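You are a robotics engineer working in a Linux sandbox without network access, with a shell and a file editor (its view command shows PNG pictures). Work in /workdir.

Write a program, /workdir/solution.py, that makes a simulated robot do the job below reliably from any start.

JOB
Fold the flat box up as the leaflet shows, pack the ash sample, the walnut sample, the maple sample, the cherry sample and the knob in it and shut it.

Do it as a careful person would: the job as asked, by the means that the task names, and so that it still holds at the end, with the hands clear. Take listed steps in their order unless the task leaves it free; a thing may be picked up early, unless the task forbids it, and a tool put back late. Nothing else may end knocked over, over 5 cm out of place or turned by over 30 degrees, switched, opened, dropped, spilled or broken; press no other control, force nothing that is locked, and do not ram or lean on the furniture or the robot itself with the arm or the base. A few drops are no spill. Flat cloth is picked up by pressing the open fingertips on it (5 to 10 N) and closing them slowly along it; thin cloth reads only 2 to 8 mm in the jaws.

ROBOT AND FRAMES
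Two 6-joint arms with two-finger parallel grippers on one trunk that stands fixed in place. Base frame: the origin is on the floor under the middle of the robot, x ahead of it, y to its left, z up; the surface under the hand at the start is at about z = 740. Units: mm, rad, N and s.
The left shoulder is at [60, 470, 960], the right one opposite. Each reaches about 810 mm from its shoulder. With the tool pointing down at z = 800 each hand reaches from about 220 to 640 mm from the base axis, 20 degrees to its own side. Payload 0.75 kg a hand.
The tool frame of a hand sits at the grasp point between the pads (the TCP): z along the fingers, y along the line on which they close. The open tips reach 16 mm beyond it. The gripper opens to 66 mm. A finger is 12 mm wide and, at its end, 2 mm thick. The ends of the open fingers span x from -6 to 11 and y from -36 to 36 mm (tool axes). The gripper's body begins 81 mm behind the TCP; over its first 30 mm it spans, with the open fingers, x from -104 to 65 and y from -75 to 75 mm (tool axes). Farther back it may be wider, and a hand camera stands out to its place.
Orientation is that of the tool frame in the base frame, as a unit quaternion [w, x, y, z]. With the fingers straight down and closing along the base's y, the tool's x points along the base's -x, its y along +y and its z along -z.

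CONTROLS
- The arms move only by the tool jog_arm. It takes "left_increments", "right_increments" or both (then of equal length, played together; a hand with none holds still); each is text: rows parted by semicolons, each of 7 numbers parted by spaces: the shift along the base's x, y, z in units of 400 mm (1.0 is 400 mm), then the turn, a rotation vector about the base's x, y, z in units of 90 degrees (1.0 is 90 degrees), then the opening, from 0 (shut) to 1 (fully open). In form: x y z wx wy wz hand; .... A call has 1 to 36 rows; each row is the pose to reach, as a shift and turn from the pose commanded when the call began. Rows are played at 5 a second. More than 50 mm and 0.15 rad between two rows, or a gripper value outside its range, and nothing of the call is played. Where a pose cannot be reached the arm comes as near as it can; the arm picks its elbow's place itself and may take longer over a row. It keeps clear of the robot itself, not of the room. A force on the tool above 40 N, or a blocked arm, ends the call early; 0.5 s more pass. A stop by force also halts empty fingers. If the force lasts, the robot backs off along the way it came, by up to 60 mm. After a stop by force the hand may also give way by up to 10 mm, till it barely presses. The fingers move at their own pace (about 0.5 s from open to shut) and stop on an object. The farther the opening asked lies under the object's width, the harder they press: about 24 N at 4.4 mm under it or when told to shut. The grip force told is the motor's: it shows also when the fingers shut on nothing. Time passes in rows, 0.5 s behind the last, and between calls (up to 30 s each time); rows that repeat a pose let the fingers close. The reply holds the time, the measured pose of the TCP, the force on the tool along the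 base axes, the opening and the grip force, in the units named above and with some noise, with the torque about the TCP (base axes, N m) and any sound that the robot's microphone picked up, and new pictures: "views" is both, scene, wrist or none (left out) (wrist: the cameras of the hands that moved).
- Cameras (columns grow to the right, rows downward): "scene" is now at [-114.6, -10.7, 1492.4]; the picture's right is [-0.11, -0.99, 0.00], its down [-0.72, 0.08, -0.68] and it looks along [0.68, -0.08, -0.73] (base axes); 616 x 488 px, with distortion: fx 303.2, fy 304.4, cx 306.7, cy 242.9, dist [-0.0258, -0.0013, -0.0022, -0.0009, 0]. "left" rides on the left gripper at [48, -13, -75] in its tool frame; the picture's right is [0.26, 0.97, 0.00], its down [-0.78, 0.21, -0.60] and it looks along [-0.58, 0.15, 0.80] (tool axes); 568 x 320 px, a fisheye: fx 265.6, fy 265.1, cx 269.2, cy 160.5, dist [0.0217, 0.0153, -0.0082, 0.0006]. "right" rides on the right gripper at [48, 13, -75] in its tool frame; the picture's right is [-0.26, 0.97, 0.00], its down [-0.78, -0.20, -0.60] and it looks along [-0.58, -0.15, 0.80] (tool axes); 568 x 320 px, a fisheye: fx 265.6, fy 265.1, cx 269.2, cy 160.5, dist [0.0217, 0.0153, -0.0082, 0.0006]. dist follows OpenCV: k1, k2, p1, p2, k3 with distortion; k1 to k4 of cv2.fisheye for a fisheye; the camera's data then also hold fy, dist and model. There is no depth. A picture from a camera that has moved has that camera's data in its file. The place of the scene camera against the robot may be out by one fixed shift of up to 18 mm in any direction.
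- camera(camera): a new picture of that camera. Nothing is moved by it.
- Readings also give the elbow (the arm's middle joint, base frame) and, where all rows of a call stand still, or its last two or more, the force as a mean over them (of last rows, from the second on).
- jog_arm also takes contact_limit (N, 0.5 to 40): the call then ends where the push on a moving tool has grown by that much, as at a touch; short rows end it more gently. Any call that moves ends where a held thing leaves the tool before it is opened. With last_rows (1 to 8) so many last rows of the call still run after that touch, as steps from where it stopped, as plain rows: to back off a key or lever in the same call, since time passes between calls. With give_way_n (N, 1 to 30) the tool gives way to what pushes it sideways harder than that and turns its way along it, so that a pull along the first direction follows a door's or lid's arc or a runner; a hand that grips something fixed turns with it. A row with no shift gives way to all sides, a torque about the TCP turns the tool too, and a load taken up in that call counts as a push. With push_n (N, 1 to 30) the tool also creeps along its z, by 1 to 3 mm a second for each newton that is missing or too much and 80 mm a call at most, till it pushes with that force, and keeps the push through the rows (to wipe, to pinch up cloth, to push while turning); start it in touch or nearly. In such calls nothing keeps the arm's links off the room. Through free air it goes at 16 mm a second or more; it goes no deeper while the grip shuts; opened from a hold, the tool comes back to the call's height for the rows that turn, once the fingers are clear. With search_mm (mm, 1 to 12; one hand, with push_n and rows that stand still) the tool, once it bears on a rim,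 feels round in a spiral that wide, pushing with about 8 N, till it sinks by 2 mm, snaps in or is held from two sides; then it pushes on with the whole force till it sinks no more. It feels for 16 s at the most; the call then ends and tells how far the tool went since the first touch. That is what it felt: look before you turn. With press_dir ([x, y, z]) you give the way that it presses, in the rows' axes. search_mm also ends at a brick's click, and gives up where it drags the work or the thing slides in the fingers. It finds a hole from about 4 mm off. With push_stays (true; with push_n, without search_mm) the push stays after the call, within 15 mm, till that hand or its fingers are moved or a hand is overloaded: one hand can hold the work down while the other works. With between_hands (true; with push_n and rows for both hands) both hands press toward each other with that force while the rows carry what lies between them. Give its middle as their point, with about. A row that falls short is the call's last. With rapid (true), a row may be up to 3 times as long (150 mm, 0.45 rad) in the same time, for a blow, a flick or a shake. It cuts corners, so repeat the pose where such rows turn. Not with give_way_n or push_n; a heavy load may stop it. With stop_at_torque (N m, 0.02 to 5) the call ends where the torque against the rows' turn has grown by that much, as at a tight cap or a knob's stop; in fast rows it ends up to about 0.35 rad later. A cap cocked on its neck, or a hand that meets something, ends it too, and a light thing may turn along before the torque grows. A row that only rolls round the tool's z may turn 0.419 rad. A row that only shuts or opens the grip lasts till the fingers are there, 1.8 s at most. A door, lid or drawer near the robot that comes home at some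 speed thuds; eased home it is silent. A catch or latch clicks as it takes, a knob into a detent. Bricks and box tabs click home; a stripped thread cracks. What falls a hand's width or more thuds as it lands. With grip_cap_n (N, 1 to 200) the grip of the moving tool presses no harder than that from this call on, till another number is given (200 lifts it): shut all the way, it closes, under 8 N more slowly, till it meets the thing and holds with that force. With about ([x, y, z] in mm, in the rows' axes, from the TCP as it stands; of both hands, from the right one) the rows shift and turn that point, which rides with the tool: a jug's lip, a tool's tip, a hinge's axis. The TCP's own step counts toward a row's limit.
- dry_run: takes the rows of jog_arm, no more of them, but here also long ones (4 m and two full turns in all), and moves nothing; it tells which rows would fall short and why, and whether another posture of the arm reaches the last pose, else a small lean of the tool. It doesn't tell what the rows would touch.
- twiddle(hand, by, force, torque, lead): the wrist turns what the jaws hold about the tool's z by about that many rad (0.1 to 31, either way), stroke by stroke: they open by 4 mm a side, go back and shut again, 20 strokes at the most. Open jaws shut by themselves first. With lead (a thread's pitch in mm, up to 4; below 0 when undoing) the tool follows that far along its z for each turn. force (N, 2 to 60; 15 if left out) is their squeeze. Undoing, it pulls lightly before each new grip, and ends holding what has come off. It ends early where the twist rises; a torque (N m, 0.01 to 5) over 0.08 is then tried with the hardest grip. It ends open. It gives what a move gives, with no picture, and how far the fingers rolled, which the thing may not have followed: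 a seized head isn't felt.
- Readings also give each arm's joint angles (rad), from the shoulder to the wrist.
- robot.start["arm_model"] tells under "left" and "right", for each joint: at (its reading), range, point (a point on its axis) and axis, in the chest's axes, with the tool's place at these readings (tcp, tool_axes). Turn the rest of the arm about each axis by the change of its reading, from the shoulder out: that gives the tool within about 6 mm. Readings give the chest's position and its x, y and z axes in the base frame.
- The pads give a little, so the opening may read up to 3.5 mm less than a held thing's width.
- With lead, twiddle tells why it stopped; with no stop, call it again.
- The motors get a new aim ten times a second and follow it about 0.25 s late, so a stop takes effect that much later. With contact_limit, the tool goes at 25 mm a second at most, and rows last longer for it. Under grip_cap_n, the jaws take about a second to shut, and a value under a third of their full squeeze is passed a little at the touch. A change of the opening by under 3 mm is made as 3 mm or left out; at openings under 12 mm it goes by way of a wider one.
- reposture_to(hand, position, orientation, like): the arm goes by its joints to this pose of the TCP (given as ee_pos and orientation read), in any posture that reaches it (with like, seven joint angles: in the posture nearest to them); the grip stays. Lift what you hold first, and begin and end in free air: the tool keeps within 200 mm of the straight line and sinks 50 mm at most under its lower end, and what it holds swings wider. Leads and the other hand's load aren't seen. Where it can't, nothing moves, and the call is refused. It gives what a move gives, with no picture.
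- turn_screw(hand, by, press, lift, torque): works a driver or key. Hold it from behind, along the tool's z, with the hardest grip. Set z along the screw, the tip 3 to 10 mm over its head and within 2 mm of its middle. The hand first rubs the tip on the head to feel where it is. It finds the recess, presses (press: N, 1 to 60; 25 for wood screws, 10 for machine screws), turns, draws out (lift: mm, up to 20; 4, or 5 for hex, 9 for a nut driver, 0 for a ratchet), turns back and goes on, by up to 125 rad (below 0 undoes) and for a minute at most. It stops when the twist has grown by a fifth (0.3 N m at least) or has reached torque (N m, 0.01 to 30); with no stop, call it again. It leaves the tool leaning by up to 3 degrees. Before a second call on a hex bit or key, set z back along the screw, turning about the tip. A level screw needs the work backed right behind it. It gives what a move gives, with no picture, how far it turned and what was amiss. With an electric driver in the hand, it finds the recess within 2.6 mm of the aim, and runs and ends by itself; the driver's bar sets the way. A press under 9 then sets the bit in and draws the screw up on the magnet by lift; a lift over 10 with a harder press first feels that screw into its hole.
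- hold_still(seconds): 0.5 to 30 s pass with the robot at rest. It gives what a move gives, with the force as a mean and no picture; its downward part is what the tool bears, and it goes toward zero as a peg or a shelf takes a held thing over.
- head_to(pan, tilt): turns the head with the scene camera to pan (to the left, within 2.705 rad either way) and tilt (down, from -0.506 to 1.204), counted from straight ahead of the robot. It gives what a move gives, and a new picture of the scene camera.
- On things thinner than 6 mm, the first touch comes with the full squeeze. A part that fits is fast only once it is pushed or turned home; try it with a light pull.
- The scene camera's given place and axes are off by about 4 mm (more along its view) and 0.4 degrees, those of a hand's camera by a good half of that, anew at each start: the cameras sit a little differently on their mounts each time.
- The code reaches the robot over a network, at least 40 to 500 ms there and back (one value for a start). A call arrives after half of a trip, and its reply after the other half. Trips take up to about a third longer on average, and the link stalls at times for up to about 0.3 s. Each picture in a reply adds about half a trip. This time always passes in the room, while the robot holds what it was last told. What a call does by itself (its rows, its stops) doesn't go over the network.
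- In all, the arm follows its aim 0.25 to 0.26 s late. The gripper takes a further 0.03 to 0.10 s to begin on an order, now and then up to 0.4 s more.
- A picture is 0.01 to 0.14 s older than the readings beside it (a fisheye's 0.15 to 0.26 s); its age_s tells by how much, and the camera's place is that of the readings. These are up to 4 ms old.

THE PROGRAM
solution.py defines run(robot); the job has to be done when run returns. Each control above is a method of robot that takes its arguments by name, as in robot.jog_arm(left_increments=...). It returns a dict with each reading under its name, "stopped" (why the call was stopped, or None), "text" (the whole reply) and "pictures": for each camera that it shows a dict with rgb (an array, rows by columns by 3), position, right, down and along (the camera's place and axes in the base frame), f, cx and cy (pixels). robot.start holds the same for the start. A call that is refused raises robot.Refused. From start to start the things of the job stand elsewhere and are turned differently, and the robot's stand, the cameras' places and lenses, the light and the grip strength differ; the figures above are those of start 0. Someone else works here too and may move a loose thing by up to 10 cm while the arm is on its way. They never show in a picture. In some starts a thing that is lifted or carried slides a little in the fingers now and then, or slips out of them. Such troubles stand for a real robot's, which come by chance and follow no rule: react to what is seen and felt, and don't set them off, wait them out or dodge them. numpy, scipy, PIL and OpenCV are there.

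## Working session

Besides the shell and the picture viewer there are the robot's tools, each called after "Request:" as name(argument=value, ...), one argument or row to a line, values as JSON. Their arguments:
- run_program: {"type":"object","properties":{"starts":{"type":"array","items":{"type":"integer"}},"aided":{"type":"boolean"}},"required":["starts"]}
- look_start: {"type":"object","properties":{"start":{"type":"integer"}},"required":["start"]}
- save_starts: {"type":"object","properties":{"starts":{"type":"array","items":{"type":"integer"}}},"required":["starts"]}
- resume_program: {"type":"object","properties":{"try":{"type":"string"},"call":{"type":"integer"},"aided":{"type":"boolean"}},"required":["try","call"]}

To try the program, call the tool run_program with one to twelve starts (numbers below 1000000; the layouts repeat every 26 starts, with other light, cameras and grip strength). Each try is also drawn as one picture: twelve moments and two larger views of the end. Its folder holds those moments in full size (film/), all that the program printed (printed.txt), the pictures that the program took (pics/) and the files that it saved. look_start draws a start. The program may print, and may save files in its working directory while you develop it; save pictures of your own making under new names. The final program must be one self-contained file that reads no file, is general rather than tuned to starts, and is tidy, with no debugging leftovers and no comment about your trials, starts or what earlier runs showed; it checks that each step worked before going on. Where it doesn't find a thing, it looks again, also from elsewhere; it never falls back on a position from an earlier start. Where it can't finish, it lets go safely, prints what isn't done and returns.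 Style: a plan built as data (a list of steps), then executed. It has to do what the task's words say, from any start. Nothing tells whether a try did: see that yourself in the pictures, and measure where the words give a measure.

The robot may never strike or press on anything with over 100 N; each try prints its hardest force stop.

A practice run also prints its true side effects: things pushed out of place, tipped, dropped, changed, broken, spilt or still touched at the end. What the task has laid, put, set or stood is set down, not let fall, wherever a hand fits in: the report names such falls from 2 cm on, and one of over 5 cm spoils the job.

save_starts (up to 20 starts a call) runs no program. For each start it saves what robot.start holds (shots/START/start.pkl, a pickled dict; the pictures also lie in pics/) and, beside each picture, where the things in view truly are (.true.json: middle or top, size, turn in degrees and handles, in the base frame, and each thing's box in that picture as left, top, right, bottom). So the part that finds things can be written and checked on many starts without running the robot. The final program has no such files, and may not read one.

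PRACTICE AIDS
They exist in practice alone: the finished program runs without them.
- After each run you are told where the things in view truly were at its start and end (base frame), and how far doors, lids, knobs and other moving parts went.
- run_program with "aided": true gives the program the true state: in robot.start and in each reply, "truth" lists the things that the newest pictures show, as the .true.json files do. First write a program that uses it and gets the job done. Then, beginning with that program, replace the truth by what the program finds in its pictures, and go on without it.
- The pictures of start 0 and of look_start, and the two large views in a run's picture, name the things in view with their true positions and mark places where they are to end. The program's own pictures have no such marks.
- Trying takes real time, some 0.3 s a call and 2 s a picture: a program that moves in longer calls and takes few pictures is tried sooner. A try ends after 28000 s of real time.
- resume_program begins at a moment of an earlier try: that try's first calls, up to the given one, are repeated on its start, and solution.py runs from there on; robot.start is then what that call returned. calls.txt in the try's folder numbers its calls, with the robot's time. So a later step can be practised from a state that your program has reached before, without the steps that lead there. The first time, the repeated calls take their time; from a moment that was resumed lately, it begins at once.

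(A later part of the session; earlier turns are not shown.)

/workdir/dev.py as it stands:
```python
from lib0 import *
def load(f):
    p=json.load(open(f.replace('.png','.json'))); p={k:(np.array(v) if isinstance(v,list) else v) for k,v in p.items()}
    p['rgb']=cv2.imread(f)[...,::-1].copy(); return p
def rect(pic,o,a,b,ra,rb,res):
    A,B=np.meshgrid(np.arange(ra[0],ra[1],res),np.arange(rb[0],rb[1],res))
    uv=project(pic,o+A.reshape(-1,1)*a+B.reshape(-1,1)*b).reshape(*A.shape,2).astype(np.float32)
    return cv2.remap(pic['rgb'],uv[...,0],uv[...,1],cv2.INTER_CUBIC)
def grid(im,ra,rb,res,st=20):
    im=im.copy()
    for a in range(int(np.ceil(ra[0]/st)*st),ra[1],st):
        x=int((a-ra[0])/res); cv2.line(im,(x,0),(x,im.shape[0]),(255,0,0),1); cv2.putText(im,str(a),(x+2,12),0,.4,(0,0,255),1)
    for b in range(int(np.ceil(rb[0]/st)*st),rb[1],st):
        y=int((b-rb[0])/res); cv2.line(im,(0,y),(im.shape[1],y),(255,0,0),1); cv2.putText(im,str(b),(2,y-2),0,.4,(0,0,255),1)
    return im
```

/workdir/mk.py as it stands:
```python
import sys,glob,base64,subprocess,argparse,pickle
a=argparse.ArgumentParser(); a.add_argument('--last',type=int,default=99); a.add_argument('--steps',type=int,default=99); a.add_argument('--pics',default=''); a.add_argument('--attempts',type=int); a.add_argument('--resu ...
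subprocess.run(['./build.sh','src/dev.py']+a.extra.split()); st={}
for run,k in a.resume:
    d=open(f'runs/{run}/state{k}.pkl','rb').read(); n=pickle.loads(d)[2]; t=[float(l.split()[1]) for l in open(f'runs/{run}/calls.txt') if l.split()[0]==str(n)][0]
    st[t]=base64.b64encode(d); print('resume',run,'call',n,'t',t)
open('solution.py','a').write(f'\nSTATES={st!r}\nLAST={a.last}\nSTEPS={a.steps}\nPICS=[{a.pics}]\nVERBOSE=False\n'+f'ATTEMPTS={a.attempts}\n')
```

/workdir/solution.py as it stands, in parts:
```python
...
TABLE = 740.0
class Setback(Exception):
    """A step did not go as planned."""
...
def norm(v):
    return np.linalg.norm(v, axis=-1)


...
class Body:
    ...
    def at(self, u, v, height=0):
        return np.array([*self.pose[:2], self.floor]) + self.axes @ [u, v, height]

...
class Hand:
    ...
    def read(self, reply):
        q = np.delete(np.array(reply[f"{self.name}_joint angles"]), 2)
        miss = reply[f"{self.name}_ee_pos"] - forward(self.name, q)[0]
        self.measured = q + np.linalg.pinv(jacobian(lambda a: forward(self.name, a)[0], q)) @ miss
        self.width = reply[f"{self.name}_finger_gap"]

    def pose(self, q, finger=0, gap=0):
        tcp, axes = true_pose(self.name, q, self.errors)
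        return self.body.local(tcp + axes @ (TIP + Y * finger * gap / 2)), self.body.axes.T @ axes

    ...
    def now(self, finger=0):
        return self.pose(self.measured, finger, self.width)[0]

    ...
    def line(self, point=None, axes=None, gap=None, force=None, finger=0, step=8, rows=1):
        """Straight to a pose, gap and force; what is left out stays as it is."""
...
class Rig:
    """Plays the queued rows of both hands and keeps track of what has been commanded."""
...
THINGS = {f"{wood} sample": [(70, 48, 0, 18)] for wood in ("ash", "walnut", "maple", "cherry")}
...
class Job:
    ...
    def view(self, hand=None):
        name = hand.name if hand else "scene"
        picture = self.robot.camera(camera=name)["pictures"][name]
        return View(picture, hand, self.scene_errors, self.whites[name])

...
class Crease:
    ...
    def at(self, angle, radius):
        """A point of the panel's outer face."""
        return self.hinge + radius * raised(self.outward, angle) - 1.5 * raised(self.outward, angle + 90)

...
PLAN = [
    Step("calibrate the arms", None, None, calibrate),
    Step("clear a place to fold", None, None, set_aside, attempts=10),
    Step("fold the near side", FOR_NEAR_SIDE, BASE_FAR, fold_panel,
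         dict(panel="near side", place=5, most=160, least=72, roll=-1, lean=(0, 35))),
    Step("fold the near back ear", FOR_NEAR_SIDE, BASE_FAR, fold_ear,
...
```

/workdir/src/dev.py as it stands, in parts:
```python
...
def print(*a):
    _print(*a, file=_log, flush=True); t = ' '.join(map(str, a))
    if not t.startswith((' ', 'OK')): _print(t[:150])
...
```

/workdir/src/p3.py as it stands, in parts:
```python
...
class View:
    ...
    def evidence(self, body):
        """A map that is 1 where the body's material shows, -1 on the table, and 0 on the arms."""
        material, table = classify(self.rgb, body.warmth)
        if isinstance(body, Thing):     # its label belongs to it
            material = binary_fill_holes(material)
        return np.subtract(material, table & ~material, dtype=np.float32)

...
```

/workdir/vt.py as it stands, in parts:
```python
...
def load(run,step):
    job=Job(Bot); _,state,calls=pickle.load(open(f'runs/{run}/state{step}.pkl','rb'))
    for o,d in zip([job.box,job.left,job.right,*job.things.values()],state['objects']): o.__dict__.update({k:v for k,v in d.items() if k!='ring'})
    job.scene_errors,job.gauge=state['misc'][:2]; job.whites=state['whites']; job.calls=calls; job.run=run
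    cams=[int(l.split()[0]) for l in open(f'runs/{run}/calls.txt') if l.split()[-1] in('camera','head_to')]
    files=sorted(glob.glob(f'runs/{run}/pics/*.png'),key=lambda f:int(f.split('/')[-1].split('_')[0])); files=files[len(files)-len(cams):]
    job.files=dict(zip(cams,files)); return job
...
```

```bash
cd /workdir && cat > src/inject.py <<'EOF'

# ---- fault injection (dev)
INJ = dict(rng=None, slip=None, n=0)
_put2, _play2, _lower, _aside = put, Rig.play, lower_lid, set_aside
def aside(job):
    job.view(); s = {t['name']: t for t in job.robot.start['truth']}
    for n in [*THINGS, 'flat box']:
        if n in s and norm(np.subtract(s[n]['centre'], job.robot.T[n]['centre'])) > 3 and not INJ.get('told'): print('MOVED', n, s[n]['centre'], job.robot.T[n]['centre'])
    INJ['told'] = 1; _aside(job)
PLAN[1] = PLAN[1]._replace(action=aside)
def put(job, th, grip, axes, pose, floor, lift):
    if INJ['rng'] is None:
        r = INJ['rng'] = np.random.default_rng(int(abs(job.robot.start['left_ee_pos'][0]) * 10 + abs(job.box.pose[0]) * 100)); INJ['when'] = r.integers(5)
    if floor > TABLE:
        if INJ['n'] == INJ['when']: INJ['slip'] = INJ['rng'].uniform(0.55, 1.0)
        INJ['n'] += 1; INJ['thing'] = th
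    _put2(job, th, grip, axes, pose, floor, lift)
def play(rig, *a, **k):
    if k.get('loaded') and INJ['slip']:
        h = rig.hands[0]; f = INJ['slip']; INJ['slip'] = None; h.rows = h.rows[:max(1, int(len(h.rows) * f))]; h.q = h.rows[-1].q
        _play2(rig, 0); h.line(gap=h.width + 4, rows=2); h.line(rows=3); h.line(gap=12, rows=2); _play2(rig, 2)
        rig.robot.camera(camera='scene'); t = rig.robot.T[INJ['thing'].name]
        print('INJECT slip', t['name'], round(f, 2), 'at', h.body.at(*h.now()).round(), '->', t['centre'], 'tilt', t['tilt'])
        raise Setback('the held thing left the tool')
    _play2(rig, *a, **k)
Rig.play = play
def lower_lid(job, **how):
    if not INJ.get('loose'):
        INJ['loose'] = 1; job.left.rows = [r._replace(gap=min(66, r.gap + 25)) for r in job.left.rows]; job.left.gap = min(66, job.left.gap + 25); print('INJECT loose')
    _lower(job, **how)
EOF
python3 mk.py --extra src/inject.py && python3 -c "import ast;ast.parse(open('solution.py').read())"; cat mock.py | head -40
```

```text
import solution as S, pickle, json, glob, sys, numpy as np
from solution import *
np.set_printoptions(precision=1,suppress=True,linewidth=200)
class Refused(Exception): pass
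class Bot:
    Refused=Refused
    def __init__(s,n): s.start=pickle.load(open(f'shots/{n}/start.pkl','rb')); s.T={t['name']:t for t in json.load(open(glob.glob(f'shots/{n}/pics/*scene.true.json')[0]))['things']}
def inside(body,P):
    d=np.full(len(P),1e9); who=None
    for name,(axes,shift) in body.places().items():
        pr=body.prisms[name]; e=(((P-shift)@axes)@pr.normals.T-pr.offsets).max(1)
        if e.min()<d.min(): who=name
        d=np.minimum(d,e)
    return d.min(),who
LOG={}
def note(k,v,info=''):
    if v<LOG.get(k,(1e9,))[0]: LOG[k]=(round(float(v),2),info)
osweep=Hand.sweep
def sweep(self,q,gap):
    n=len(self.rows); osweep(self,q,gap)
    for r in self.rows[n:]:
        P=self.outline(r.q,r.gap)[0]; note('swing-box',*inside(JOB.box,P)); note('swing-z',P[:,2].min()-740)
        for t in JOB.things.values():
            if t.seen: note('swing-thing',*inside(t,P))
Hand.sweep=sweep
def play(self,hold=1,settle=False,loaded=False,**o):
    qs=[h.rows or [Row(*h.command,h.gap,h.q)] for h in self.hands]; n=max(map(len,qs)); self.calls+=1; self.time=getattr(self,'time',0)+(n+hold)*.2+.8
    for k in {*range(0,n,3),n-1}:
        rows=[q[min(k,len(q)-1)] for q in qs]; note('room',self.room(rows))
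        for h,r in zip(self.hands,rows):
            if h.rows:
                P=h.outline(r.q,r.gap)[0]; P=P[P[:,1]<170]; note('-x',-P[:,0].max() if len(P) else 0); note('elbow',r.q[2]); note('wrist',r.q[4]); note('-lift',-r.q[1])
    for h in self.hands: h.rows=[]; h.measured=h.q; h.width=max(h.gap,10)
Rig.play=play
Job.look=lambda s,*a,**k:None
S.holds=lambda h,t:True
Job.expect=lambda *a:None
def sight(job,hand,point,axes,gap): hand.swing(point+Z*70+axes[:,0]*25,axes,gap); job.play()
S.sight=sight
GAPES=[147,14,14,8,8,0]
```

Request:
run_program(
  starts=[104,111,84,89,72,73,74,75],
  aided=true,
)

```text
start 104: the program ran to its end; ended at 1762 s after 846 calls; force stops 0; side effects: ash sample was let fall 2 cm into its place; knob was let fall 2 cm into its place; picture: runs/064_start104/film.png
truly, at the start (base frame, mm): flat box middle [487.0, -220.0, 741.0], turned 165.0 degrees; ash sample middle [352.0, 46.0, 749.0], turned -116.0 degrees; flat box inside top [486.0, -222.0, 743.0], turned 165.0 degrees; walnut sample middle [488.0, 50.0, 749.0], turned -113.0 degrees; maple sample middle [623.0, 78.0, 749.0], turned -93.0 degrees; cherry sample middle [423.0, 172.0, 749.0], turned -74.0 degrees; knob middle [562.0, 181.0, 754.0], turned -76.0 degrees; flat box right side middle [373.0, -190.0, 741.0], turned to 0.0 degrees (shut 90.0, open 0.0); flat box right front ear middle [403.0, -77.0, 741.0], turned to -0.0 degrees (shut 90.0, open 0.0); flat box right back ear middle [344.0, -303.0, 741.0], turned to 0.0 degrees (shut 90.0, open 0.0); flat box front wall middle [517.0, -107.0, 741.0], turned to -0.0 degrees (shut 90.0, open 0.0); flat box wall top middle [524.0, -79.0, 741.0], turned to -0.0 degrees (shut 90.0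, open 0.0); flat box inner wall middle [531.0, -51.0, 741.0], turned to -0.0 degrees (shut 90.0, open 0.0); flat box back wall middle [457.0, -333.0, 741.0], turned to -0.0 degrees (shut 90.0, open 0.0); flat box right lid wing middle [324.0, -418.0, 741.0], turned to 0.0 degrees (shut 90.0, open 0.0); flat box left side middle [600.0, -250.0, 741.0], turned to 0.0 degrees (shut 90.0, open 0.0)
truly, at the end (base frame, mm): flat box middle [416.0, 116.0, 741.0], turned 179.0 degrees; ash sample middle [394.0, 138.0, 752.0], turned 149.0 degrees; flat box inside top [416.0, 114.0, 743.0], turned 179.0 degrees; walnut sample middle [457.0, 71.0, 752.0], turned 178.0 degrees; maple sample middle [371.0, 69.0, 752.0], turned 150.0 degrees; cherry sample middle [457.0, 142.0, 752.0], turned -180.0 degrees; knob middle [464.0, 181.0, 774.0], turned -50.0 degrees; flat box lid flap middle [411.0, -169.0, 874.0], turned to 63.0 degrees (shut 90.0, open 0.0); flat box wall top middle [417.0, 205.0, 792.0], turned to 92.6 degrees (shut 90.0, open 0.0); flat box right front ear middle [355.0, 206.0, 767.0], turned to 89.6 degrees (shut 90.0, open 0.0); flat box front wall middle [418.0, 208.0, 767.0], turned to 89.5 degrees (shut 90.0, open 0.0); flat box inner wall middle [417.0, 201.0, 767.0], turned to 86.5 degrees (shut 90.0, open 0.0); flat box right lid wing middle [326.0, -86.0, 829.0], turned to 90.9 degrees (shut 90.0, open 0.0); flat box right side middle [324.0, 118.0, 767.0], turned to 89.8 degrees (shut 90.0, open 0.0); flat box lid middle [412.0, -95.0, 810.0], turned to -1.2 degrees (shut 90.0, open 0.0); flat box left lid wing middle [499.0, -89.0, 829.0], turned to 91.4 degrees (shut 90.0, open 0.0)
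truly, parts that move: flat box right side turns from 90 (shut) to 0 (open) degrees: 0 at the start, 0 to 158.4 on the way, 89.8 at the end; flat box right front ear turns from 90 (shut) to 0 (open) degrees: -0 at the start, -69.5 to 156.1 on the way, 89.6 at the end; flat box right back ear turns from 90 (shut) to 0 (open) degrees: 0 at the start, -69.5 to 172 on the way, 84.9 at the end; flat box front wall turns from 90 (shut) to 0 (open) degrees: -0 at the start, -0 to 90.6 on the way, 89.5 at the end; flat box wall top turns from 90 (shut) to 0 (open) degrees: -0 at the start, -0 to 97.3 on the way, 92.6 at the end; flat box inner wall turns from 90 (shut) to 0 (open) degrees: -0 at the start, -0 to 109.3 on the way, 86.5 at the end; flat box back wall turns from 90 (shut) to 0 (open) degrees: -0 at the start, -0.2 to 33.3 on the way, 30.7 at the end; flat box right lid wing turns from 90 (shut) to 0 (open) degrees: 0 at the start, 0 to 171.1 on the way, 90.9 at the end
INJECT slip ash sample 0.7 at [388. 195. 813.] -> [385.0, 186.0, 777.0] tilt 54
pack the ash sample: the held thing left the tool
The ash sample is nowhere on the table, so it has slipped into the box.
pack the cherry sample: the box has moved
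pack the knob: something is in the way of the knob
pack the knob: the knob is not to be seen
pack the knob: the knob is not to be seen
pack the knob: the knob is not to be seen
pack the knob: the knob is not to be seen
pack the knob: the knob is not to be seen
pack the knob: the knob is not to be seen
pack the knob: the knob is not to be seen
FAILED 21 pack the knob call 846 t 1761.9 cpu 7 wt=93 iw=86 bw=31

start 111: the program ran to its end; ended at 1291 s after 702 calls; force stops 0; side effects: sample cherry was dropped, not set down; cherry sample was let fall 5 cm into its place; picture: runs/064_start111/film.png
truly, at the start (base frame, mm): flat box middle [393.0, -172.0, 741.0], turned -159.0 degrees; ash sample middle [307.0, 120.0, 749.0], turned -89.0 degrees; flat box inside top [393.0, -173.0, 743.0], turned -159.0 degrees; walnut sample middle [440.0, 120.0, 749.0], turned -90.0 degrees; maple sample middle [543.0, 63.0, 749.0], turned -109.0 degrees; cherry sample middle [380.0, 211.0, 749.0], turned -80.0 degrees; knob middle [553.0, 140.0, 754.0], turned -112.0 degrees; flat box right front ear middle [241.0, -104.0, 741.0], turned to -0.0 degrees (shut 90.0, open 0.0); flat box front wall middle [351.0, -62.0, 741.0], turned to -0.0 degrees (shut 90.0, open 0.0); flat box wall top middle [340.0, -35.0, 741.0], turned to -0.0 degrees (shut 90.0, open 0.0); flat box inner wall middle [330.0, -9.0, 741.0], turned to -0.0 degrees (shut 90.0, open 0.0); flat box right side middle [283.0, -214.0, 741.0], turned to 0.0 degrees (shut 90.0, open 0.0); flat box left front ear middle [460.0, -20.0, 741.0], turned to -0.0 degrees (shut 90.0, open 0.0); flat box left side middle [502.0, -130.0, 741.0], turned to 0.0 degrees (shut 90.0, open 0.0);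 flat box right back ear middle [326.0, -323.0, 741.0], turned to 0.0 degrees (shut 90.0, open 0.0); flat box back wall middle [435.0, -281.0, 741.0], turned to -0.0 degrees (shut 90.0, open 0.0)
truly, at the end (base frame, mm): flat box middle [419.0, 127.0, 741.0], turned -179.0 degrees; flat box inside top [419.0, 125.0, 743.0], turned -179.0 degrees; flat box wall top middle [418.0, 215.0, 793.0], turned to 88.9 degrees (shut 90.0, open 0.0); flat box lid flap middle [418.0, 207.0, 783.0], turned to 89.8 degrees (shut 90.0, open 0.0); flat box inner wall middle [418.0, 212.0, 768.0], turned to 90.3 degrees (shut 90.0, open 0.0); flat box right lid wing middle [331.0, 123.0, 778.0], turned to 87.8 degrees (shut 90.0, open 0.0); flat box right side middle [327.0, 126.0, 767.0], turned to 89.5 degrees (shut 90.0, open 0.0); flat box lid middle [419.0, 119.0, 798.0], turned to 89.0 degrees (shut 90.0, open 0.0); flat box right back ear middle [357.0, 38.0, 767.0], turned to 89.4 degrees (shut 90.0, open 0.0); flat box back wall middle [420.0, 34.0, 767.0], turned to 87.2 degrees (shut 90.0, open 0.0)
truly, parts that move: flat box right front ear turns from 90 (shut) to 0 (open) degrees: -0 at the start, -68.3 to 156.9 on the way, 89.6 at the end; flat box front wall turns from 90 (shut) to 0 (open) degrees: -0 at the start, -0 to 90.9 on the way, 89.5 at the end; flat box wall top turns from 90 (shut) to 0 (open) degrees: -0 at the start, -0 to 97.5 on the way, 88.9 at the end; flat box inner wall turns from 90 (shut) to 0 (open) degrees: -0 at the start, -0 to 109.5 on the way, 90.3 at the end; flat box right side turns from 90 (shut) to 0 (open) degrees: 0 at the start, 0 to 158 on the way, 89.5 at the end; flat box left front ear turns from 90 (shut) to 0 (open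) degrees: -0 at the start, -75.6 to 161.8 on the way, 89.6 at the end; flat box left side turns from 90 (shut) to 0 (open) degrees: 0 at the start, 0 to 160.2 on the way, 89.1 at the end; flat box right back ear turns from 90 (shut) to 0 (open) degrees: 0 at the start, -68.3 to 171.5 on the way, 89.4 at the end
crease the top of the front wall: the wall top stands at 29 degrees
INJECT slip cherry sample 0.95 at [450. 170. 813.] -> [449.0, 162.0, 752.0] tilt 0
pack the cherry sample: the held thing left the tool
The cherry sample is nowhere on the table, so it has slipped into the box.
INJECT loose

start 84: the program ran to its end; ended at 1246 s after 699 calls; force stops 0; side effects: sample ash was dropped, not set down; ash sample was let fall 6 cm into its place; picture: runs/064_start84/film.png
truly, at the start (base frame, mm): flat box middle [463.0, -247.0, 741.0], turned 175.0 degrees; ash sample middle [325.0, 55.0, 749.0], turned -123.0 degrees; flat box inside top [463.0, -249.0, 743.0], turned 175.0 degrees; walnut sample middle [449.0, 28.0, 749.0], turned -87.0 degrees; maple sample middle [595.0, 64.0, 749.0], turned -57.0 degrees; cherry sample middle [360.0, 155.0, 749.0], turned -115.0 degrees; knob middle [524.0, 144.0, 754.0], turned -57.0 degrees; flat box right side middle [346.0, -236.0, 741.0], turned to 0.0 degrees (shut 90.0, open 0.0); flat box right front ear middle [358.0, -119.0, 741.0], turned to -0.0 degrees (shut 90.0, open 0.0); flat box front wall middle [474.0, -131.0, 741.0], turned to -0.0 degrees (shut 90.0, open 0.0); flat box wall top middle [477.0, -102.0, 741.0], turned to -0.0 degrees (shut 90.0, open 0.0); flat box right back ear middle [336.0, -353.0, 741.0], turned to 0.0 degrees (shut 90.0, open 0.0); flat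 box inner wall middle [480.0, -74.0, 741.0], turned to -0.0 degrees (shut 90.0, open 0.0); flat box back wall middle [452.0, -364.0, 741.0], turned to -0.0 degrees (shut 90.0, open 0.0); flat box left side middle [580.0, -258.0, 741.0], turned to 0.0 degrees (shut 90.0, open 0.0); flat box left front ear middle [591.0, -141.0, 741.0], turned to -0.0 degrees (shut 90.0, open 0.0)
truly, at the end (base frame, mm): flat box middle [417.0, 123.0, 741.0], turned 179.0 degrees; ash sample middle [382.0, 140.0, 752.0], turned 179.0 degrees; flat box inside top [417.0, 122.0, 743.0], turned 179.0 degrees; walnut sample middle [542.0, 305.0, 749.0], turned 180.0 degrees; maple sample middle [613.0, 304.0, 749.0], turned 180.0 degrees; cherry sample middle [324.0, 307.0, 749.0], turned 180.0 degrees; knob middle [467.0, 305.0, 754.0], turned -112.0 degrees; flat box lid flap middle [411.0, -158.0, 881.0], turned to 58.7 degrees (shut 90.0, open 0.0); flat box wall top middle [419.0, 212.0, 793.0], turned to 89.4 degrees (shut 90.0, open 0.0); flat box front wall middle [420.0, 215.0, 767.0], turned to 89.4 degrees (shut 90.0, open 0.0); flat box inner wall middle [419.0, 208.0, 767.0], turned to 89.8 degrees (shut 90.0, open 0.0); flat box left front ear middle [482.0, 210.0, 767.0], turned to 89.6 degrees (shut 90.0, open 0.0); flat box right side middle [326.0, 125.0, 767.0], turned to 89.9 degrees (shut 90.0, open 0.0); flat box right lid wing middle [327.0, -75.0, 833.0], turned to 92.8 degrees (shut 90.0, open 0.0); flat box lid middle [412.0, -85.0, 814.0], turned to -0.4 degrees (shut 90.0, open 0.0); flat box left lid wing middle [500.0, -80.0, 833.0], turned to 87.7 degrees (shut 90.0, open 0.0)
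truly, parts that move: flat box right side turns from 90 (shut) to 0 (open) degrees: 0 at the start, 0 to 158.3 on the way, 89.9 at the end; flat box right front ear turns from 90 (shut) to 0 (open) degrees: -0 at the start, -69.6 to 158 on the way, 89.6 at the end; flat box front wall turns from 90 (shut) to 0 (open) degrees: -0 at the start, -0 to 90.6 on the way, 89.4 at the end; flat box wall top turns from 90 (shut) to 0 (open) degrees: -0 at the start, -0 to 97.3 on the way, 89.4 at the end; flat box right back ear turns from 90 (shut) to 0 (open) degrees: 0 at the start, -69.6 to 172 on the way, 90.2 at the end; flat box inner wall turns from 90 (shut) to 0 (open) degrees: -0 at the start, -0 to 109.1 on the way, 89.8 at the end; flat box back wall turns from 90 (shut) to 0 (open) degrees: -0 at the start, -0.1 to 32.2 on the way, 32.2 at the end; flat box left side turns from 90 (shut) to 0 (open) degrees: 0 at the start, 0 to 159.9 on the way, 89.9 at the end
INJECT slip ash sample 0.87 at [382. 140. 812.] -> [382.0, 140.0, 752.0] tilt 0
pack the ash sample: the held thing left the tool
pack the ash sample: the ash sample has moved
pack the ash sample: the ash sample is not to be seen
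pack the ash sample: the ash sample is not to be seen
pack the ash sample: the ash sample is not to be seen
pack the ash sample: the ash sample is not to be seen
pack the ash sample: the ash sample is not to be seen
pack the ash sample: the ash sample has moved
FAILED 17 pack the ash sample call 699 t 1245.9 cpu 27 bw=32 lid=-0

start 89: the program ran to its end; ended at 1634 s after 725 calls; force stops 0; side effects: none; picture: runs/064_start89/film.png
truly, at the start (base frame, mm): flat box middle [399.0, -221.0, 741.0], turned -165.0 degrees; ash sample middle [344.0, 25.0, 749.0], turned -72.0 degrees; flat box inside top [400.0, -223.0, 743.0], turned -165.0 degrees; walnut sample middle [473.0, 40.0, 749.0], turned -68.0 degrees; maple sample middle [582.0, 18.0, 749.0], turned -113.0 degrees; cherry sample middle [357.0, 139.0, 749.0], turned -109.0 degrees; knob middle [569.0, 122.0, 754.0], turned -53.0 degrees; flat box inner wall middle [355.0, -52.0, 741.0], turned to -0.0 degrees (shut 90.0, open 0.0); flat box wall top middle [363.0, -80.0, 741.0], turned to -0.0 degrees (shut 90.0, open 0.0); flat box left front ear middle [483.0, -78.0, 741.0], turned to -0.0 degrees (shut 90.0, open 0.0); flat box front wall middle [370.0, -108.0, 741.0], turned to -0.0 degrees (shut 90.0, open 0.0); flat box right front ear middle [257.0, -137.0, 741.0], turned to -0.0 degrees (shut 90.0, open 0.0); flat box right side middle [286.0, -251.0, 741.0], turned to 0.0 degrees (shut 90.0, open 0.0); flat box right back ear middle [315.0, -364.0, 741.0], turned to 0.0 degrees (shut 90.0, open 0.0); flat box back wall middle [429.0, -335.0, 741.0], turned to -0.0 degrees (shut 90.0, open 0.0); flat box left side middle [513.0, -192.0, 741.0], turned to 0.0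 degrees (shut 90.0, open 0.0)
truly, at the end (base frame, mm): flat box middle [409.0, 141.0, 741.0], turned -180.0 degrees; flat box wall top middle [409.0, 230.0, 793.0], turned to 87.3 degrees (shut 90.0, open 0.0); flat box front wall middle [409.0, 233.0, 767.0], turned to 89.4 degrees (shut 90.0, open 0.0); flat box inner wall middle [409.0, 226.0, 768.0], turned to 91.9 degrees (shut 90.0, open 0.0); flat box lid flap middle [409.0, 222.0, 770.0], turned to 87.6 degrees (shut 90.0, open 0.0); flat box right lid wing middle [322.0, 137.0, 772.0], turned to 89.8 degrees (shut 90.0, open 0.0); flat box right side middle [317.0, 141.0, 767.0], turned to 89.3 degrees (shut 90.0, open 0.0); flat box lid middle [409.0, 135.0, 792.0], turned to 92.2 degrees (shut 90.0, open 0.0); flat box left side middle [501.0, 142.0, 767.0], turned to 89.3 degrees (shut 90.0, open 0.0); flat box right back ear middle [346.0, 53.0, 767.0], turned to 90.2 degrees (shut 90.0, open 0.0); flat box back wall middle [410.0, 49.0, 767.0], turned to 88.1 degrees (shut 90.0, open 0.0); leaflet middle [747.0, -318.0, 873.0], turned -92.0 degrees
truly, parts that move: flat box inner wall turns from 90 (shut) to 0 (open) degrees: -0 at the start, -0 to 109.5 on the way, 91.9 at the end; flat box wall top turns from 90 (shut) to 0 (open) degrees: -0 at the start, -0 to 98.8 on the way, 87.3 at the end; flat box left front ear turns from 90 (shut) to 0 (open) degrees: -0 at the start, -76 to 161.7 on the way, 89.6 at the end; flat box front wall turns from 90 (shut) to 0 (open) degrees: -0 at the start, -0 to 90.5 on the way, 89.4 at the end; flat box right front ear turns from 90 (shut) to 0 (open) degrees: -0 at the start, -68.6 to 160.3 on the way, 89.6 at the end; flat box right side turns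 from 90 (shut) to 0 (open) degrees: 0 at the start, 0 to 158 on the way, 89.3 at the end; flat box right back ear turns from 90 (shut) to 0 (open) degrees: 0 at the start, -68.6 to 172 on the way, 90.2 at the end; flat box back wall turns from 90 (shut) to 0 (open) degrees: -0 at the start, -0.3 to 90.6 on the way, 88.1 at the end
INJECT slip ash sample 0.66 at [389. 211. 810.] -> [383.0, 212.0, 803.0] tilt 2
pack the ash sample: the held thing left the tool
INJECT loose

start 72: the program ran to its end; ended at 705 s after 363 calls; force stops 0; side effects: none; picture: runs/064_start72/film.png
truly, at the start (base frame, mm): flat box middle [396.0, -220.0, 741.0], turned 143.0 degrees; ash sample middle [339.0, 47.0, 749.0], turned -113.0 degrees; flat box inside top [395.0, -221.0, 743.0], turned 143.0 degrees; walnut sample middle [509.0, 77.0, 749.0], turned -88.0 degrees; maple sample middle [607.0, 37.0, 749.0], turned -67.0 degrees; cherry sample middle [418.0, 181.0, 749.0], turned -59.0 degrees; knob middle [570.0, 158.0, 754.0], turned -72.0 degrees; flat box right side middle [303.0, -148.0, 741.0], turned to 0.0 degrees (shut 90.0, open 0.0); flat box right front ear middle [375.0, -55.0, 741.0], turned to -0.0 degrees (shut 90.0, open 0.0); flat box front wall middle [467.0, -126.0, 741.0], turned to -0.0 degrees (shut 90.0, open 0.0); flat box right back ear middle [232.0, -241.0, 741.0], turned to 0.0 degrees (shut 90.0, open 0.0); flat box wall top middle [485.0, -104.0, 741.0], turned to -0.0 degrees (shut 90.0, open 0.0); flat box inner wall middle [502.0, -81.0, 741.0], turned to -0.0 degrees (shut 90.0, open 0.0); flat box back wall middle [325.0, -313.0, 741.0], turned to -0.0 degrees (shut 90.0, open 0.0); flat box left side middle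 [489.0, -291.0, 741.0], turned to 0.0 degrees (shut 90.0, open 0.0); flat box left front ear middle [560.0, -197.0, 741.0], turned to -0.0 degrees (shut 90.0, open 0.0)
truly, at the end (base frame, mm): flat box middle [396.0, -220.0, 741.0], turned 143.0 degrees; ash sample middle [397.0, 308.0, 749.0], turned 180.0 degrees; flat box inside top [395.0, -221.0, 743.0], turned 143.0 degrees; walnut sample middle [542.0, 306.0, 749.0], turned 179.0 degrees; maple sample middle [523.0, 190.0, 749.0], turned -95.0 degrees; cherry sample middle [325.0, 306.0, 749.0], turned -180.0 degrees; knob middle [467.0, 309.0, 754.0], turned -131.0 degrees; flat box back wall middle [325.0, -313.0, 741.0], turned to -0.0 degrees (shut 90.0, open 0.0); flat box left back ear middle [418.0, -383.0, 741.0], turned to 0.0 degrees (shut 90.0, open 0.0); flat box lid middle [257.0, -402.0, 741.0], turned to -0.0 degrees (shut 90.0, open 0.0); flat box right back ear middle [232.0, -241.0, 741.0], turned to 0.0 degrees (shut 90.0, open 0.0); flat box left lid wing middle [340.0, -469.0, 741.0], turned to 0.0 degrees (shut 90.0, open 0.0); flat box left side middle [489.0, -291.0, 741.0], turned to 0.0 degrees (shut 90.0, open 0.0); flat box right lid wing middle [170.0, -339.0, 741.0], turned to 0.0 degrees (shut 90.0, open 0.0); flat box right side middle [303.0, -148.0, 741.0], turned to 0.0 degrees (shut 90.0, open 0.0); flat box lid flap middle [191.0, -487.0, 741.0], turned to 0.0 degrees (shut 90.0, open 0.0)
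truly, parts that move: flat box right side turns from 90 (shut) to 0 (open) degrees: 0 at the start, 0 to 0 on the way, 0 at the end; flat box right front ear turns from 90 (shut) to 0 (open) degrees: -0 at the start, -0 to -0 on the way, -0 at the end; flat box front wall turns from 90 (shut) to 0 (open) degrees: -0 at the start, -0 to -0 on the way, -0 at the end; flat box right back ear turns from 90 (shut) to 0 (open) degrees: 0 at the start, 0 to 0 on the way, 0 at the end; flat box wall top turns from 90 (shut) to 0 (open) degrees: -0 at the start, -0 to -0 on the way, -0 at the end; flat box inner wall turns from 90 (shut) to 0 (open) degrees: -0 at the start, -0 to -0 on the way, -0 at the end; flat box back wall turns from 90 (shut) to 0 (open) degrees: -0 at the start, -0 to -0 on the way, -0 at the end; flat box left side turns from 90 (shut) to 0 (open) degrees: 0 at the start, 0 to 0 on the way, 0 at the end
clear a place to fold: the maple sample is not to be seen
clear a place to fold: the maple sample has moved
clear a place to fold: the maple sample lies otherwise than it seemed
clear a place to fold: the maple sample is not to be seen
clear a place to fold: the maple sample has moved
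clear a place to fold: the maple sample has moved
clear a place to fold: the maple sample has moved
clear a place to fold: the maple sample has moved
clear a place to fold: the maple sample has moved
clear a place to fold: the maple sample has moved
FAILED 1 clear a place to fold call 363 t 704.8 cpu 57

start 73: the program ran to its end; ended at 1545 s after 733 calls; force stops 0; side effects: sample ash was dropped, not set down; ash sample was let fall 5 cm into its place; picture: runs/064_start73/film.png
truly, at the start (base frame, mm): flat box middle [431.0, -215.0, 741.0], turned -179.0 degrees; ash sample middle [331.0, 35.0, 749.0], turned -56.0 degrees; flat box inside top [432.0, -216.0, 743.0], turned -179.0 degrees; walnut sample middle [426.0, 51.0, 749.0], turned -94.0 degrees; maple sample middle [598.0, 55.0, 749.0], turned -74.0 degrees; cherry sample middle [415.0, 126.0, 749.0], turned -91.0 degrees; knob middle [515.0, 127.0, 754.0], turned -86.0 degrees; flat box inner wall middle [429.0, -40.0, 741.0], turned to -0.0 degrees (shut 90.0, open 0.0); flat box right front ear middle [313.0, -98.0, 741.0], turned to -0.0 degrees (shut 90.0, open 0.0); flat box right side middle [314.0, -216.0, 741.0], turned to 0.0 degrees (shut 90.0, open 0.0); flat box wall top middle [430.0, -68.0, 741.0], turned to -0.0 degrees (shut 90.0, open 0.0); flat box front wall middle [430.0, -97.0, 741.0], turned to -0.0 degrees (shut 90.0, open 0.0); flat box right back ear middle [316.0, -333.0, 741.0], turned to 0.0 degrees (shut 90.0, open 0.0); flat box left front ear middle [547.0, -96.0, 741.0], turned to -0.0 degrees (shut 90.0, open 0.0); flat box back wall middle [433.0, -332.0, 741.0], turned to -0.0 degrees (shut 90.0, open 0.0)
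truly, at the end (base frame, mm): flat box middle [420.0, 115.0, 741.0], turned 179.0 degrees; ash sample middle [385.0, 148.0, 752.0], turned 180.0 degrees; flat box inside top [420.0, 113.0, 743.0], turned 179.0 degrees; walnut sample middle [469.0, 302.0, 749.0], turned 180.0 degrees; maple sample middle [610.0, 302.0, 749.0], turned 180.0 degrees; cherry sample middle [324.0, 304.0, 749.0], turned 180.0 degrees; knob middle [539.0, 301.0, 754.0], turned -139.0 degrees; flat box lid flap middle [416.0, -161.0, 887.0], turned to 59.2 degrees (shut 90.0, open 0.0); flat box wall top middle [421.0, 204.0, 793.0], turned to 87.6 degrees (shut 90.0, open 0.0); flat box front wall middle [421.0, 207.0, 767.0], turned to 89.4 degrees (shut 90.0, open 0.0); flat box inner wall middle [421.0, 200.0, 768.0], turned to 91.6 degrees (shut 90.0, open 0.0); flat box left front ear middle [483.0, 203.0, 767.0], turned to 89.6 degrees (shut 90.0, open 0.0); flat box right lid wing middle [330.0, -82.0, 835.0], turned to 89.6 degrees (shut 90.0, open 0.0); flat box right side middle [328.0, 116.0, 767.0], turned to 89.9 degrees (shut 90.0, open 0.0); flat box lid middle [417.0, -92.0, 817.0], turned to 4.5 degrees (shut 90.0, open 0.0); flat box left lid wing middle [504.0, -84.0, 835.0], turned to 90.3 degrees (shut 90.0, open 0.0)
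truly, parts that move: flat box inner wall turns from 90 (shut) to 0 (open) degrees: -0 at the start, -0 to 109.6 on the way, 91.6 at the end; flat box right front ear turns from 90 (shut) to 0 (open) degrees: -0 at the start, -71.2 to 157.4 on the way, 89.6 at the end; flat box right side turns from 90 (shut) to 0 (open) degrees: 0 at the start, 0 to 158.8 on the way, 89.9 at the end; flat box wall top turns from 90 (shut) to 0 (open) degrees: -0 at the start, -0 to 97.5 on the way, 87.6 at the end; flat box front wall turns from 90 (shut) to 0 (open) degrees: -0 at the start, -0 to 90.5 on the way, 89.4 at the end; flat box right back ear turns from 90 (shut) to 0 (open) degrees: 0 at the start, -71.1 to 172 on the way, 92.9 at the end; flat box left front ear turns from 90 (shut) to 0 (open) degrees: -0 at the start, -75.5 to 161.2 on the way, 89.6 at the end; flat box back wall turns from 90 (shut) to 0 (open) degrees: -0 at the start, -0.1 to 32.1 on the way, 30.4 at the end
INJECT slip ash sample 0.83 at [386. 159. 808.] -> [385.0, 155.0, 752.0] tilt 0
pack the ash sample: the held thing left the tool
pack the ash sample: the ash sample has moved
pack the ash sample: the ash sample has moved
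pack the ash sample: the ash sample has moved
pack the ash sample: the ash sample has moved
pack the ash sample: the ash sample has moved
pack the ash sample: the ash sample has moved
pack the ash sample: the ash sample has moved
FAILED 17 pack the ash sample call 733 t 1544.6 cpu 25 iw=92 wt=88 bw=30 lid=4

start 74: the program ran to its end; ended at 1308 s after 679 calls; force stops 0; side effects: sample knob was dropped, not set down; knob was let fall 6 cm into its place; picture: runs/064_start74/film.png
truly, at the start (base frame, mm): flat box middle [382.0, -186.0, 741.0], turned 171.0 degrees; ash sample middle [349.0, 65.0, 749.0], turned -86.0 degrees; flat box inside top [381.0, -187.0, 743.0], turned 171.0 degrees; walnut sample middle [451.0, 62.0, 749.0], turned -117.0 degrees; maple sample middle [578.0, 46.0, 749.0], turned -114.0 degrees; cherry sample middle [382.0, 179.0, 749.0], turned -82.0 degrees; knob middle [551.0, 164.0, 754.0], turned -116.0 degrees; flat box right front ear middle [284.0, -52.0, 741.0], turned to -0.0 degrees (shut 90.0, open 0.0); flat box right side middle [266.0, -168.0, 741.0], turned to 0.0 degrees (shut 90.0, open 0.0); flat box front wall middle [399.0, -70.0, 741.0], turned to -0.0 degrees (shut 90.0, open 0.0); flat box wall top middle [404.0, -41.0, 741.0], turned to -0.0 degrees (shut 90.0, open 0.0); flat box inner wall middle [408.0, -13.0, 741.0], turned to -0.0 degrees (shut 90.0, open 0.0); flat box right back ear middle [248.0, -283.0, 741.0], turned to 0.0 degrees (shut 90.0, open 0.0); flat box left front ear middle [515.0, -87.0, 741.0], turned to -0.0 degrees (shut 90.0, open 0.0); flat box back wall middle [364.0, -302.0, 741.0], turned to -0.0 degrees (shut 90.0, open 0.0); flat box left side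 middle [497.0, -203.0, 741.0], turned to 0.0 degrees (shut 90.0, open 0.0)
truly, at the end (base frame, mm): flat box middle [415.0, 128.0, 741.0], turned 180.0 degrees; flat box wall top middle [415.0, 216.0, 793.0], turned to 87.6 degrees (shut 90.0, open 0.0); flat box inner wall middle [415.0, 212.0, 768.0], turned to 91.6 degrees (shut 90.0, open 0.0); flat box lid flap middle [415.0, 208.0, 767.0], turned to 86.2 degrees (shut 90.0, open 0.0); flat box right side middle [324.0, 128.0, 767.0], turned to 89.5 degrees (shut 90.0, open 0.0); flat box right lid wing middle [328.0, 124.0, 770.0], turned to 89.5 degrees (shut 90.0, open 0.0); flat box lid middle [415.0, 121.0, 791.0], turned to 93.6 degrees (shut 90.0, open 0.0); flat box left side middle [507.0, 127.0, 767.0], turned to 89.5 degrees (shut 90.0, open 0.0); flat box right back ear middle [352.0, 39.0, 767.0], turned to 89.7 degrees (shut 90.0, open 0.0); flat box back wall middle [415.0, 35.0, 767.0], turned to 87.7 degrees (shut 90.0, open 0.0); leaflet middle [739.0, -265.0, 873.0], turned -86.0 degrees
truly, parts that move: flat box right front ear turns from 90 (shut) to 0 (open) degrees: -0 at the start, -63.2 to 157.3 on the way, 89.6 at the end; flat box right side turns from 90 (shut) to 0 (open) degrees: 0 at the start, 0 to 156.7 on the way, 89.5 at the end; flat box front wall turns from 90 (shut) to 0 (open) degrees: -0 at the start, -0 to 90.6 on the way, 89.5 at the end; flat box wall top turns from 90 (shut) to 0 (open) degrees: -0 at the start, -0 to 97.8 on the way, 87.6 at the end; flat box inner wall turns from 90 (shut) to 0 (open) degrees: -0 at the start, -0 to 109.3 on the way, 91.6 at the end; flat box right back ear turns from 90 (shut) to 0 (open) degrees: 0 at the start, -63.1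 to 171.7 on the way, 89.7 at the end; flat box left front ear turns from 90 (shut) to 0 (open) degrees: -0 at the start, -75 to 161 on the way, 89.6 at the end; flat box back wall turns from 90 (shut) to 0 (open) degrees: -0 at the start, -0.2 to 90.5 on the way, 87.7 at the end
INJECT slip knob 0.94 at [434. 147. 818.] -> [418.0, 171.0, 759.0] tilt 79
pack the knob: the held thing left the tool
The knob is nowhere on the table, so it has slipped into the box.
INJECT loose

start 75: the program ran to its end; ended at 1402 s after 778 calls; force stops 0; side effects: knob was let fall 5 cm into its place; picture: runs/064_start75/film.png
truly, at the start (base frame, mm): flat box middle [478.0, -187.0, 741.0], turned 160.0 degrees; ash sample middle [406.0, 60.0, 749.0], turned -59.0 degrees; flat box inside top [477.0, -189.0, 743.0], turned 160.0 degrees; walnut sample middle [510.0, 64.0, 749.0], turned -117.0 degrees; maple sample middle [611.0, 61.0, 749.0], turned -87.0 degrees; cherry sample middle [461.0, 177.0, 749.0], turned -69.0 degrees; knob middle [568.0, 146.0, 754.0], turned -109.0 degrees; flat box right front ear middle [408.0, -37.0, 741.0], turned to -0.0 degrees (shut 90.0, open 0.0); flat box right side middle [368.0, -147.0, 741.0], turned to 0.0 degrees (shut 90.0, open 0.0); flat box right back ear middle [328.0, -257.0, 741.0], turned to 0.0 degrees (shut 90.0, open 0.0); flat box inner wall middle [538.0, -23.0, 741.0], turned to -0.0 degrees (shut 90.0, open 0.0); flat box wall top middle [528.0, -50.0, 741.0], turned to -0.0 degrees (shut 90.0, open 0.0); flat box front wall middle [518.0, -77.0, 741.0], turned to -0.0 degrees (shut 90.0, open 0.0); flat box back wall middle [438.0, -297.0, 741.0], turned to -0.0 degrees (shut 90.0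, open 0.0); flat box right lid wing middle [298.0, -369.0, 741.0], turned to 0.0 degrees (shut 90.0, open 0.0)
truly, at the end (base frame, mm): flat box middle [424.0, 128.0, 741.0], turned -180.0 degrees; flat box inside top [424.0, 126.0, 743.0], turned -180.0 degrees; flat box wall top middle [424.0, 217.0, 792.0], turned to 92.4 degrees (shut 90.0, open 0.0); flat box front wall middle [424.0, 220.0, 767.0], turned to 89.4 degrees (shut 90.0, open 0.0); flat box lid flap middle [424.0, 208.0, 775.0], turned to 88.1 degrees (shut 90.0, open 0.0); flat box inner wall middle [424.0, 213.0, 767.0], turned to 86.8 degrees (shut 90.0, open 0.0); flat box right lid wing middle [336.0, 124.0, 774.0], turned to 87.9 degrees (shut 90.0, open 0.0); flat box right side middle [332.0, 128.0, 767.0], turned to 89.5 degrees (shut 90.0, open 0.0); flat box lid middle [424.0, 121.0, 794.0], turned to 91.4 degrees (shut 90.0, open 0.0); flat box left side middle [515.0, 128.0, 767.0], turned to 89.9 degrees (shut 90.0, open 0.0); flat box right back ear middle [361.0, 39.0, 767.0], turned to 89.4 degrees (shut 90.0, open 0.0); flat box back wall middle [424.0, 35.0, 767.0], turned to 87.4 degrees (shut 90.0, open 0.0)
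truly, parts that move: flat box right front ear turns from 90 (shut) to 0 (open) degrees: -0 at the start, -69.9 to 156.9 on the way, 89.6 at the end; flat box right side turns from 90 (shut) to 0 (open) degrees: 0 at the start, 0 to 158.5 on the way, 89.5 at the end; flat box right back ear turns from 90 (shut) to 0 (open) degrees: 0 at the start, -69.9 to 169.9 on the way, 89.4 at the end; flat box inner wall turns from 90 (shut) to 0 (open) degrees: -0 at the start, -0 to 109.6 on the way, 86.8 at the end; flat box wall top turns from 90 (shut) to 0 (open) degrees: -0 at the start, -0 to 96.9 on the way, 92.4 at the end; flat box front wall turns from 90 (shut) to 0 (open) degrees: -0 at the start, -0 to 90.5 on the way, 89.4 at the end; flat box back wall turns from 90 (shut) to 0 (open) degrees: -0 at the start, -0.3 to 90.5 on the way, 87.4 at the end; flat box right lid wing turns from 90 (shut) to 0 (open) degrees: 0 at the start, 0 to 171.2 on the way, 87.9 at the end
fold the near side: the finger does not get to the edge of the card
INJECT slip knob 0.9 at [429. 156. 817.] -> [344.0, 180.0, 758.0] tilt 8
pack the knob: the held thing left the tool
The knob is nowhere on the table, so it has slipped into the box.
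INJECT loose
shut the lid: the flap does not go in
```

```bash
cd /workdir
grep -v "^      " runs/064_start72/log.txt | cut -c1-170 | head -30; ls runs/064_start72/pics/*.png | sed 's/.*\///; s/.png//' | tr '\n' ' ' | cut -c1-1500; cat vt.py
```

```text
   gauge [-0.4 -0.8  0.1] fit 2107 135
OK 0 calibrate the arms call 51 t 109.2 cpu 8 
clear a place to fold: the maple sample is not to be seen
   sight183 maple sample [600. 126. -30.] before[-30.6 113.8   7.    0.    0. ] after[ -6.6  89.8 -53.    0.    0. ] fit[182]/[2]
clear a place to fold: the maple sample has moved
clear a place to fold: the maple sample lies otherwise than it seemed
clear a place to fold: the maple sample is not to be seen
   sight254 maple sample [ 396.  -24. -126.] before[-108.6 -201.2   65.     0.     0. ] after[-126.6 -213.2   59.     0.     0. ] fit[181]/[2]
clear a place to fold: the maple sample has moved
   sight273 maple sample [564. 162. -45.] before[ 65.4 -51.2 -10.    0.    0. ] after[ 41.4 -27.2 -40.    0.    0. ] fit[181]/[3]
clear a place to fold: the maple sample has moved
   sight292 maple sample [558. 162. -51.] before[ 59.4 -51.2 -10.    0.    0. ] after[ 35.4 -27.2 -46.    0.    0. ] fit[181]/[3]
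clear a place to fold: the maple sample has moved
   sight314 maple sample [ 396.  -30. -129.] before[-108.6 -195.2   50.     0.     0. ] after[-126.6 -219.2   56.     0.     0. ] fit[182]/[2]
clear a place to fold: the maple sample has moved
   sight336 maple sample [ 390.  -36. -132.] before[-108.6 -201.2   65.     0.     0. ] after[-132.6 -225.2   53.     0.     0. ] fit[182]/[2]
clear a place to fold: the maple sample has moved
   sight355 maple sample [564. 171. -39.] before[ 65.4 -39.2  50.    0.    0. ] after[ 41.4 -18.2 -34.    0.    0. ] fit[180]/[3]
clear a place to fold: the maple sample has moved
FAILED 1 clear a place to fold call 363 t 704.8 cpu 57 
000_left 000_right 000_scene 003_scene 004_scene 008_right 011_right 013_right 016_right 018_right 021_right 023_right 026_right 028_right 031_right 034_right 036_right 042_left 044_left 047_left 049_left 052_left 054_left 057_left 060_left 065_scene 066_scene 067_scene 068_scene 070_left 074_left 078_right 082_left 099_scene 100_scene 102_left 106_left 109_right 121_scene 122_scene 123_scene 125_left 128_left 132_right 135_left 151_scene 152_scene 154_left 157_left 161_right 164_left 180_scene 181_scene 183_left 186_left 190_left 205_scene 206_scene 208_left 211_left 214_left 224_scene 225_scene 226_scene 228_left 231_left 241_scene 242_scene 243_scene 245_left 256_scene 257_scene 259_left 262_left 265_right 276_scene 277_scene 278_scene 280_left 283_left 286_right 289_left 299_scene 300_scene 301_scene 303_left 306_left 309_left 319_scene 320_scene 321_scene 323_left 326_left 329_left 339_scene 340_scene 341_scene 343_left 346_left 349_right 352_left 362_scene 363_scene 364_scene 366_left 369_left 372_right 375_left 385_scene 386_scene 387_scene 389_left 392_left 395_left 
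"""offline: rebuild a Job from a run's state and make Views from its saved pictures"""
import solution as S, pickle, json, glob, numpy as np, cv2, re
from solution import *
from PIL import Image
np.set_printoptions(precision=1,suppress=True,linewidth=200)
class Bot:
    Refused=Exception
    start=pickle.load(open('shots/0/start.pkl','rb'))
def load(run,step):
    job=Job(Bot); _,state,calls=pickle.load(open(f'runs/{run}/state{step}.pkl','rb'))
    for o,d in zip([job.box,job.left,job.right,*job.things.values()],state['objects']): o.__dict__.update({k:v for k,v in d.items() if k!='ring'})
    job.scene_errors,job.gauge=state['misc'][:2]; job.whites=state['whites']; job.calls=calls; job.run=run
    cams=[int(l.split()[0]) for l in open(f'runs/{run}/calls.txt') if l.split()[-1] in('camera','head_to')]
    files=sorted(glob.glob(f'runs/{run}/pics/*.png'),key=lambda f:int(f.split('/')[-1].split('_')[0])); files=files[len(files)-len(cams):]
    job.files=dict(zip(cams,files)); return job
def pic(f):
    d=json.load(open(f[:-3]+'json')); d['rgb']=np.array(Image.open(f).convert('RGB')); return d
def view(job,n):
    f=job.files[n]; name=f.split('_')[-1][:-4]; p=pic(f); hand=None if name=='scene' else getattr(job,name)
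    if hand:
        s=Bot.start['pictures'][name]; h0=Hand(name,Bot.start,job.box); t0,a0=forward(name,h0.measured); C=lambda p:np.column_stack([p[k] for k in('right','down','along')])
        A=C(p)@(a0.T@C(s)).T; hand.measured=inverse(name,np.array(p['position'])-A@((np.array(s['position'])-t0)@a0),A)
    return View(p,hand,job.scene_errors,list(job.whites[name]))
def truth(run):
    n=int(run.split('start')[1])%26; return {t['name']:t for t in json.load(open(glob.glob(f'shots/{n}/pics/*scene.true.json')[0]))['things']}
```

```bash
cd /workdir && cat > x.py <<'EOF'
from vt import *
job=load('064_start72',0); inv={f.split('/')[-1][:-4]:n for n,f in job.files.items()}
th=job.things['maple sample']; rows=[]
for name in ('181_scene','183_left','243_scene','259_left'):
    v=view(job,inv[name]); e=v.evidence(th); a=np.clip(v.rgb*220,0,255).astype(np.uint8)[...,::-1]
    w=(v.rgb[...,0]-v.rgb[...,2])/(v.rgb[...,0]+v.rgb[...,2]+.02)
    ims=[a,cv2.cvtColor(((e+1)*127).astype(np.uint8),8),cv2.applyColorMap(np.clip((w+.05)/.2*255,0,255).astype(np.uint8),cv2.COLORMAP_JET)]
    if 'scene' in name: ims=[cv2.resize(i[190:310,150:363],(426,240),interpolation=0) for i in ims]
    else: ims=[cv2.resize(i,(426,240)) for i in ims]
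    rows.append(np.hstack(ims))
cv2.imwrite('pics/a.png',np.vstack(rows)); print(np.median(job.whites['scene'],0),np.median(job.whites['left'],0))
EOF
python3 x.py
```

```text
[259.7 252.1 241.1] [269.5 259.  244.7]
```

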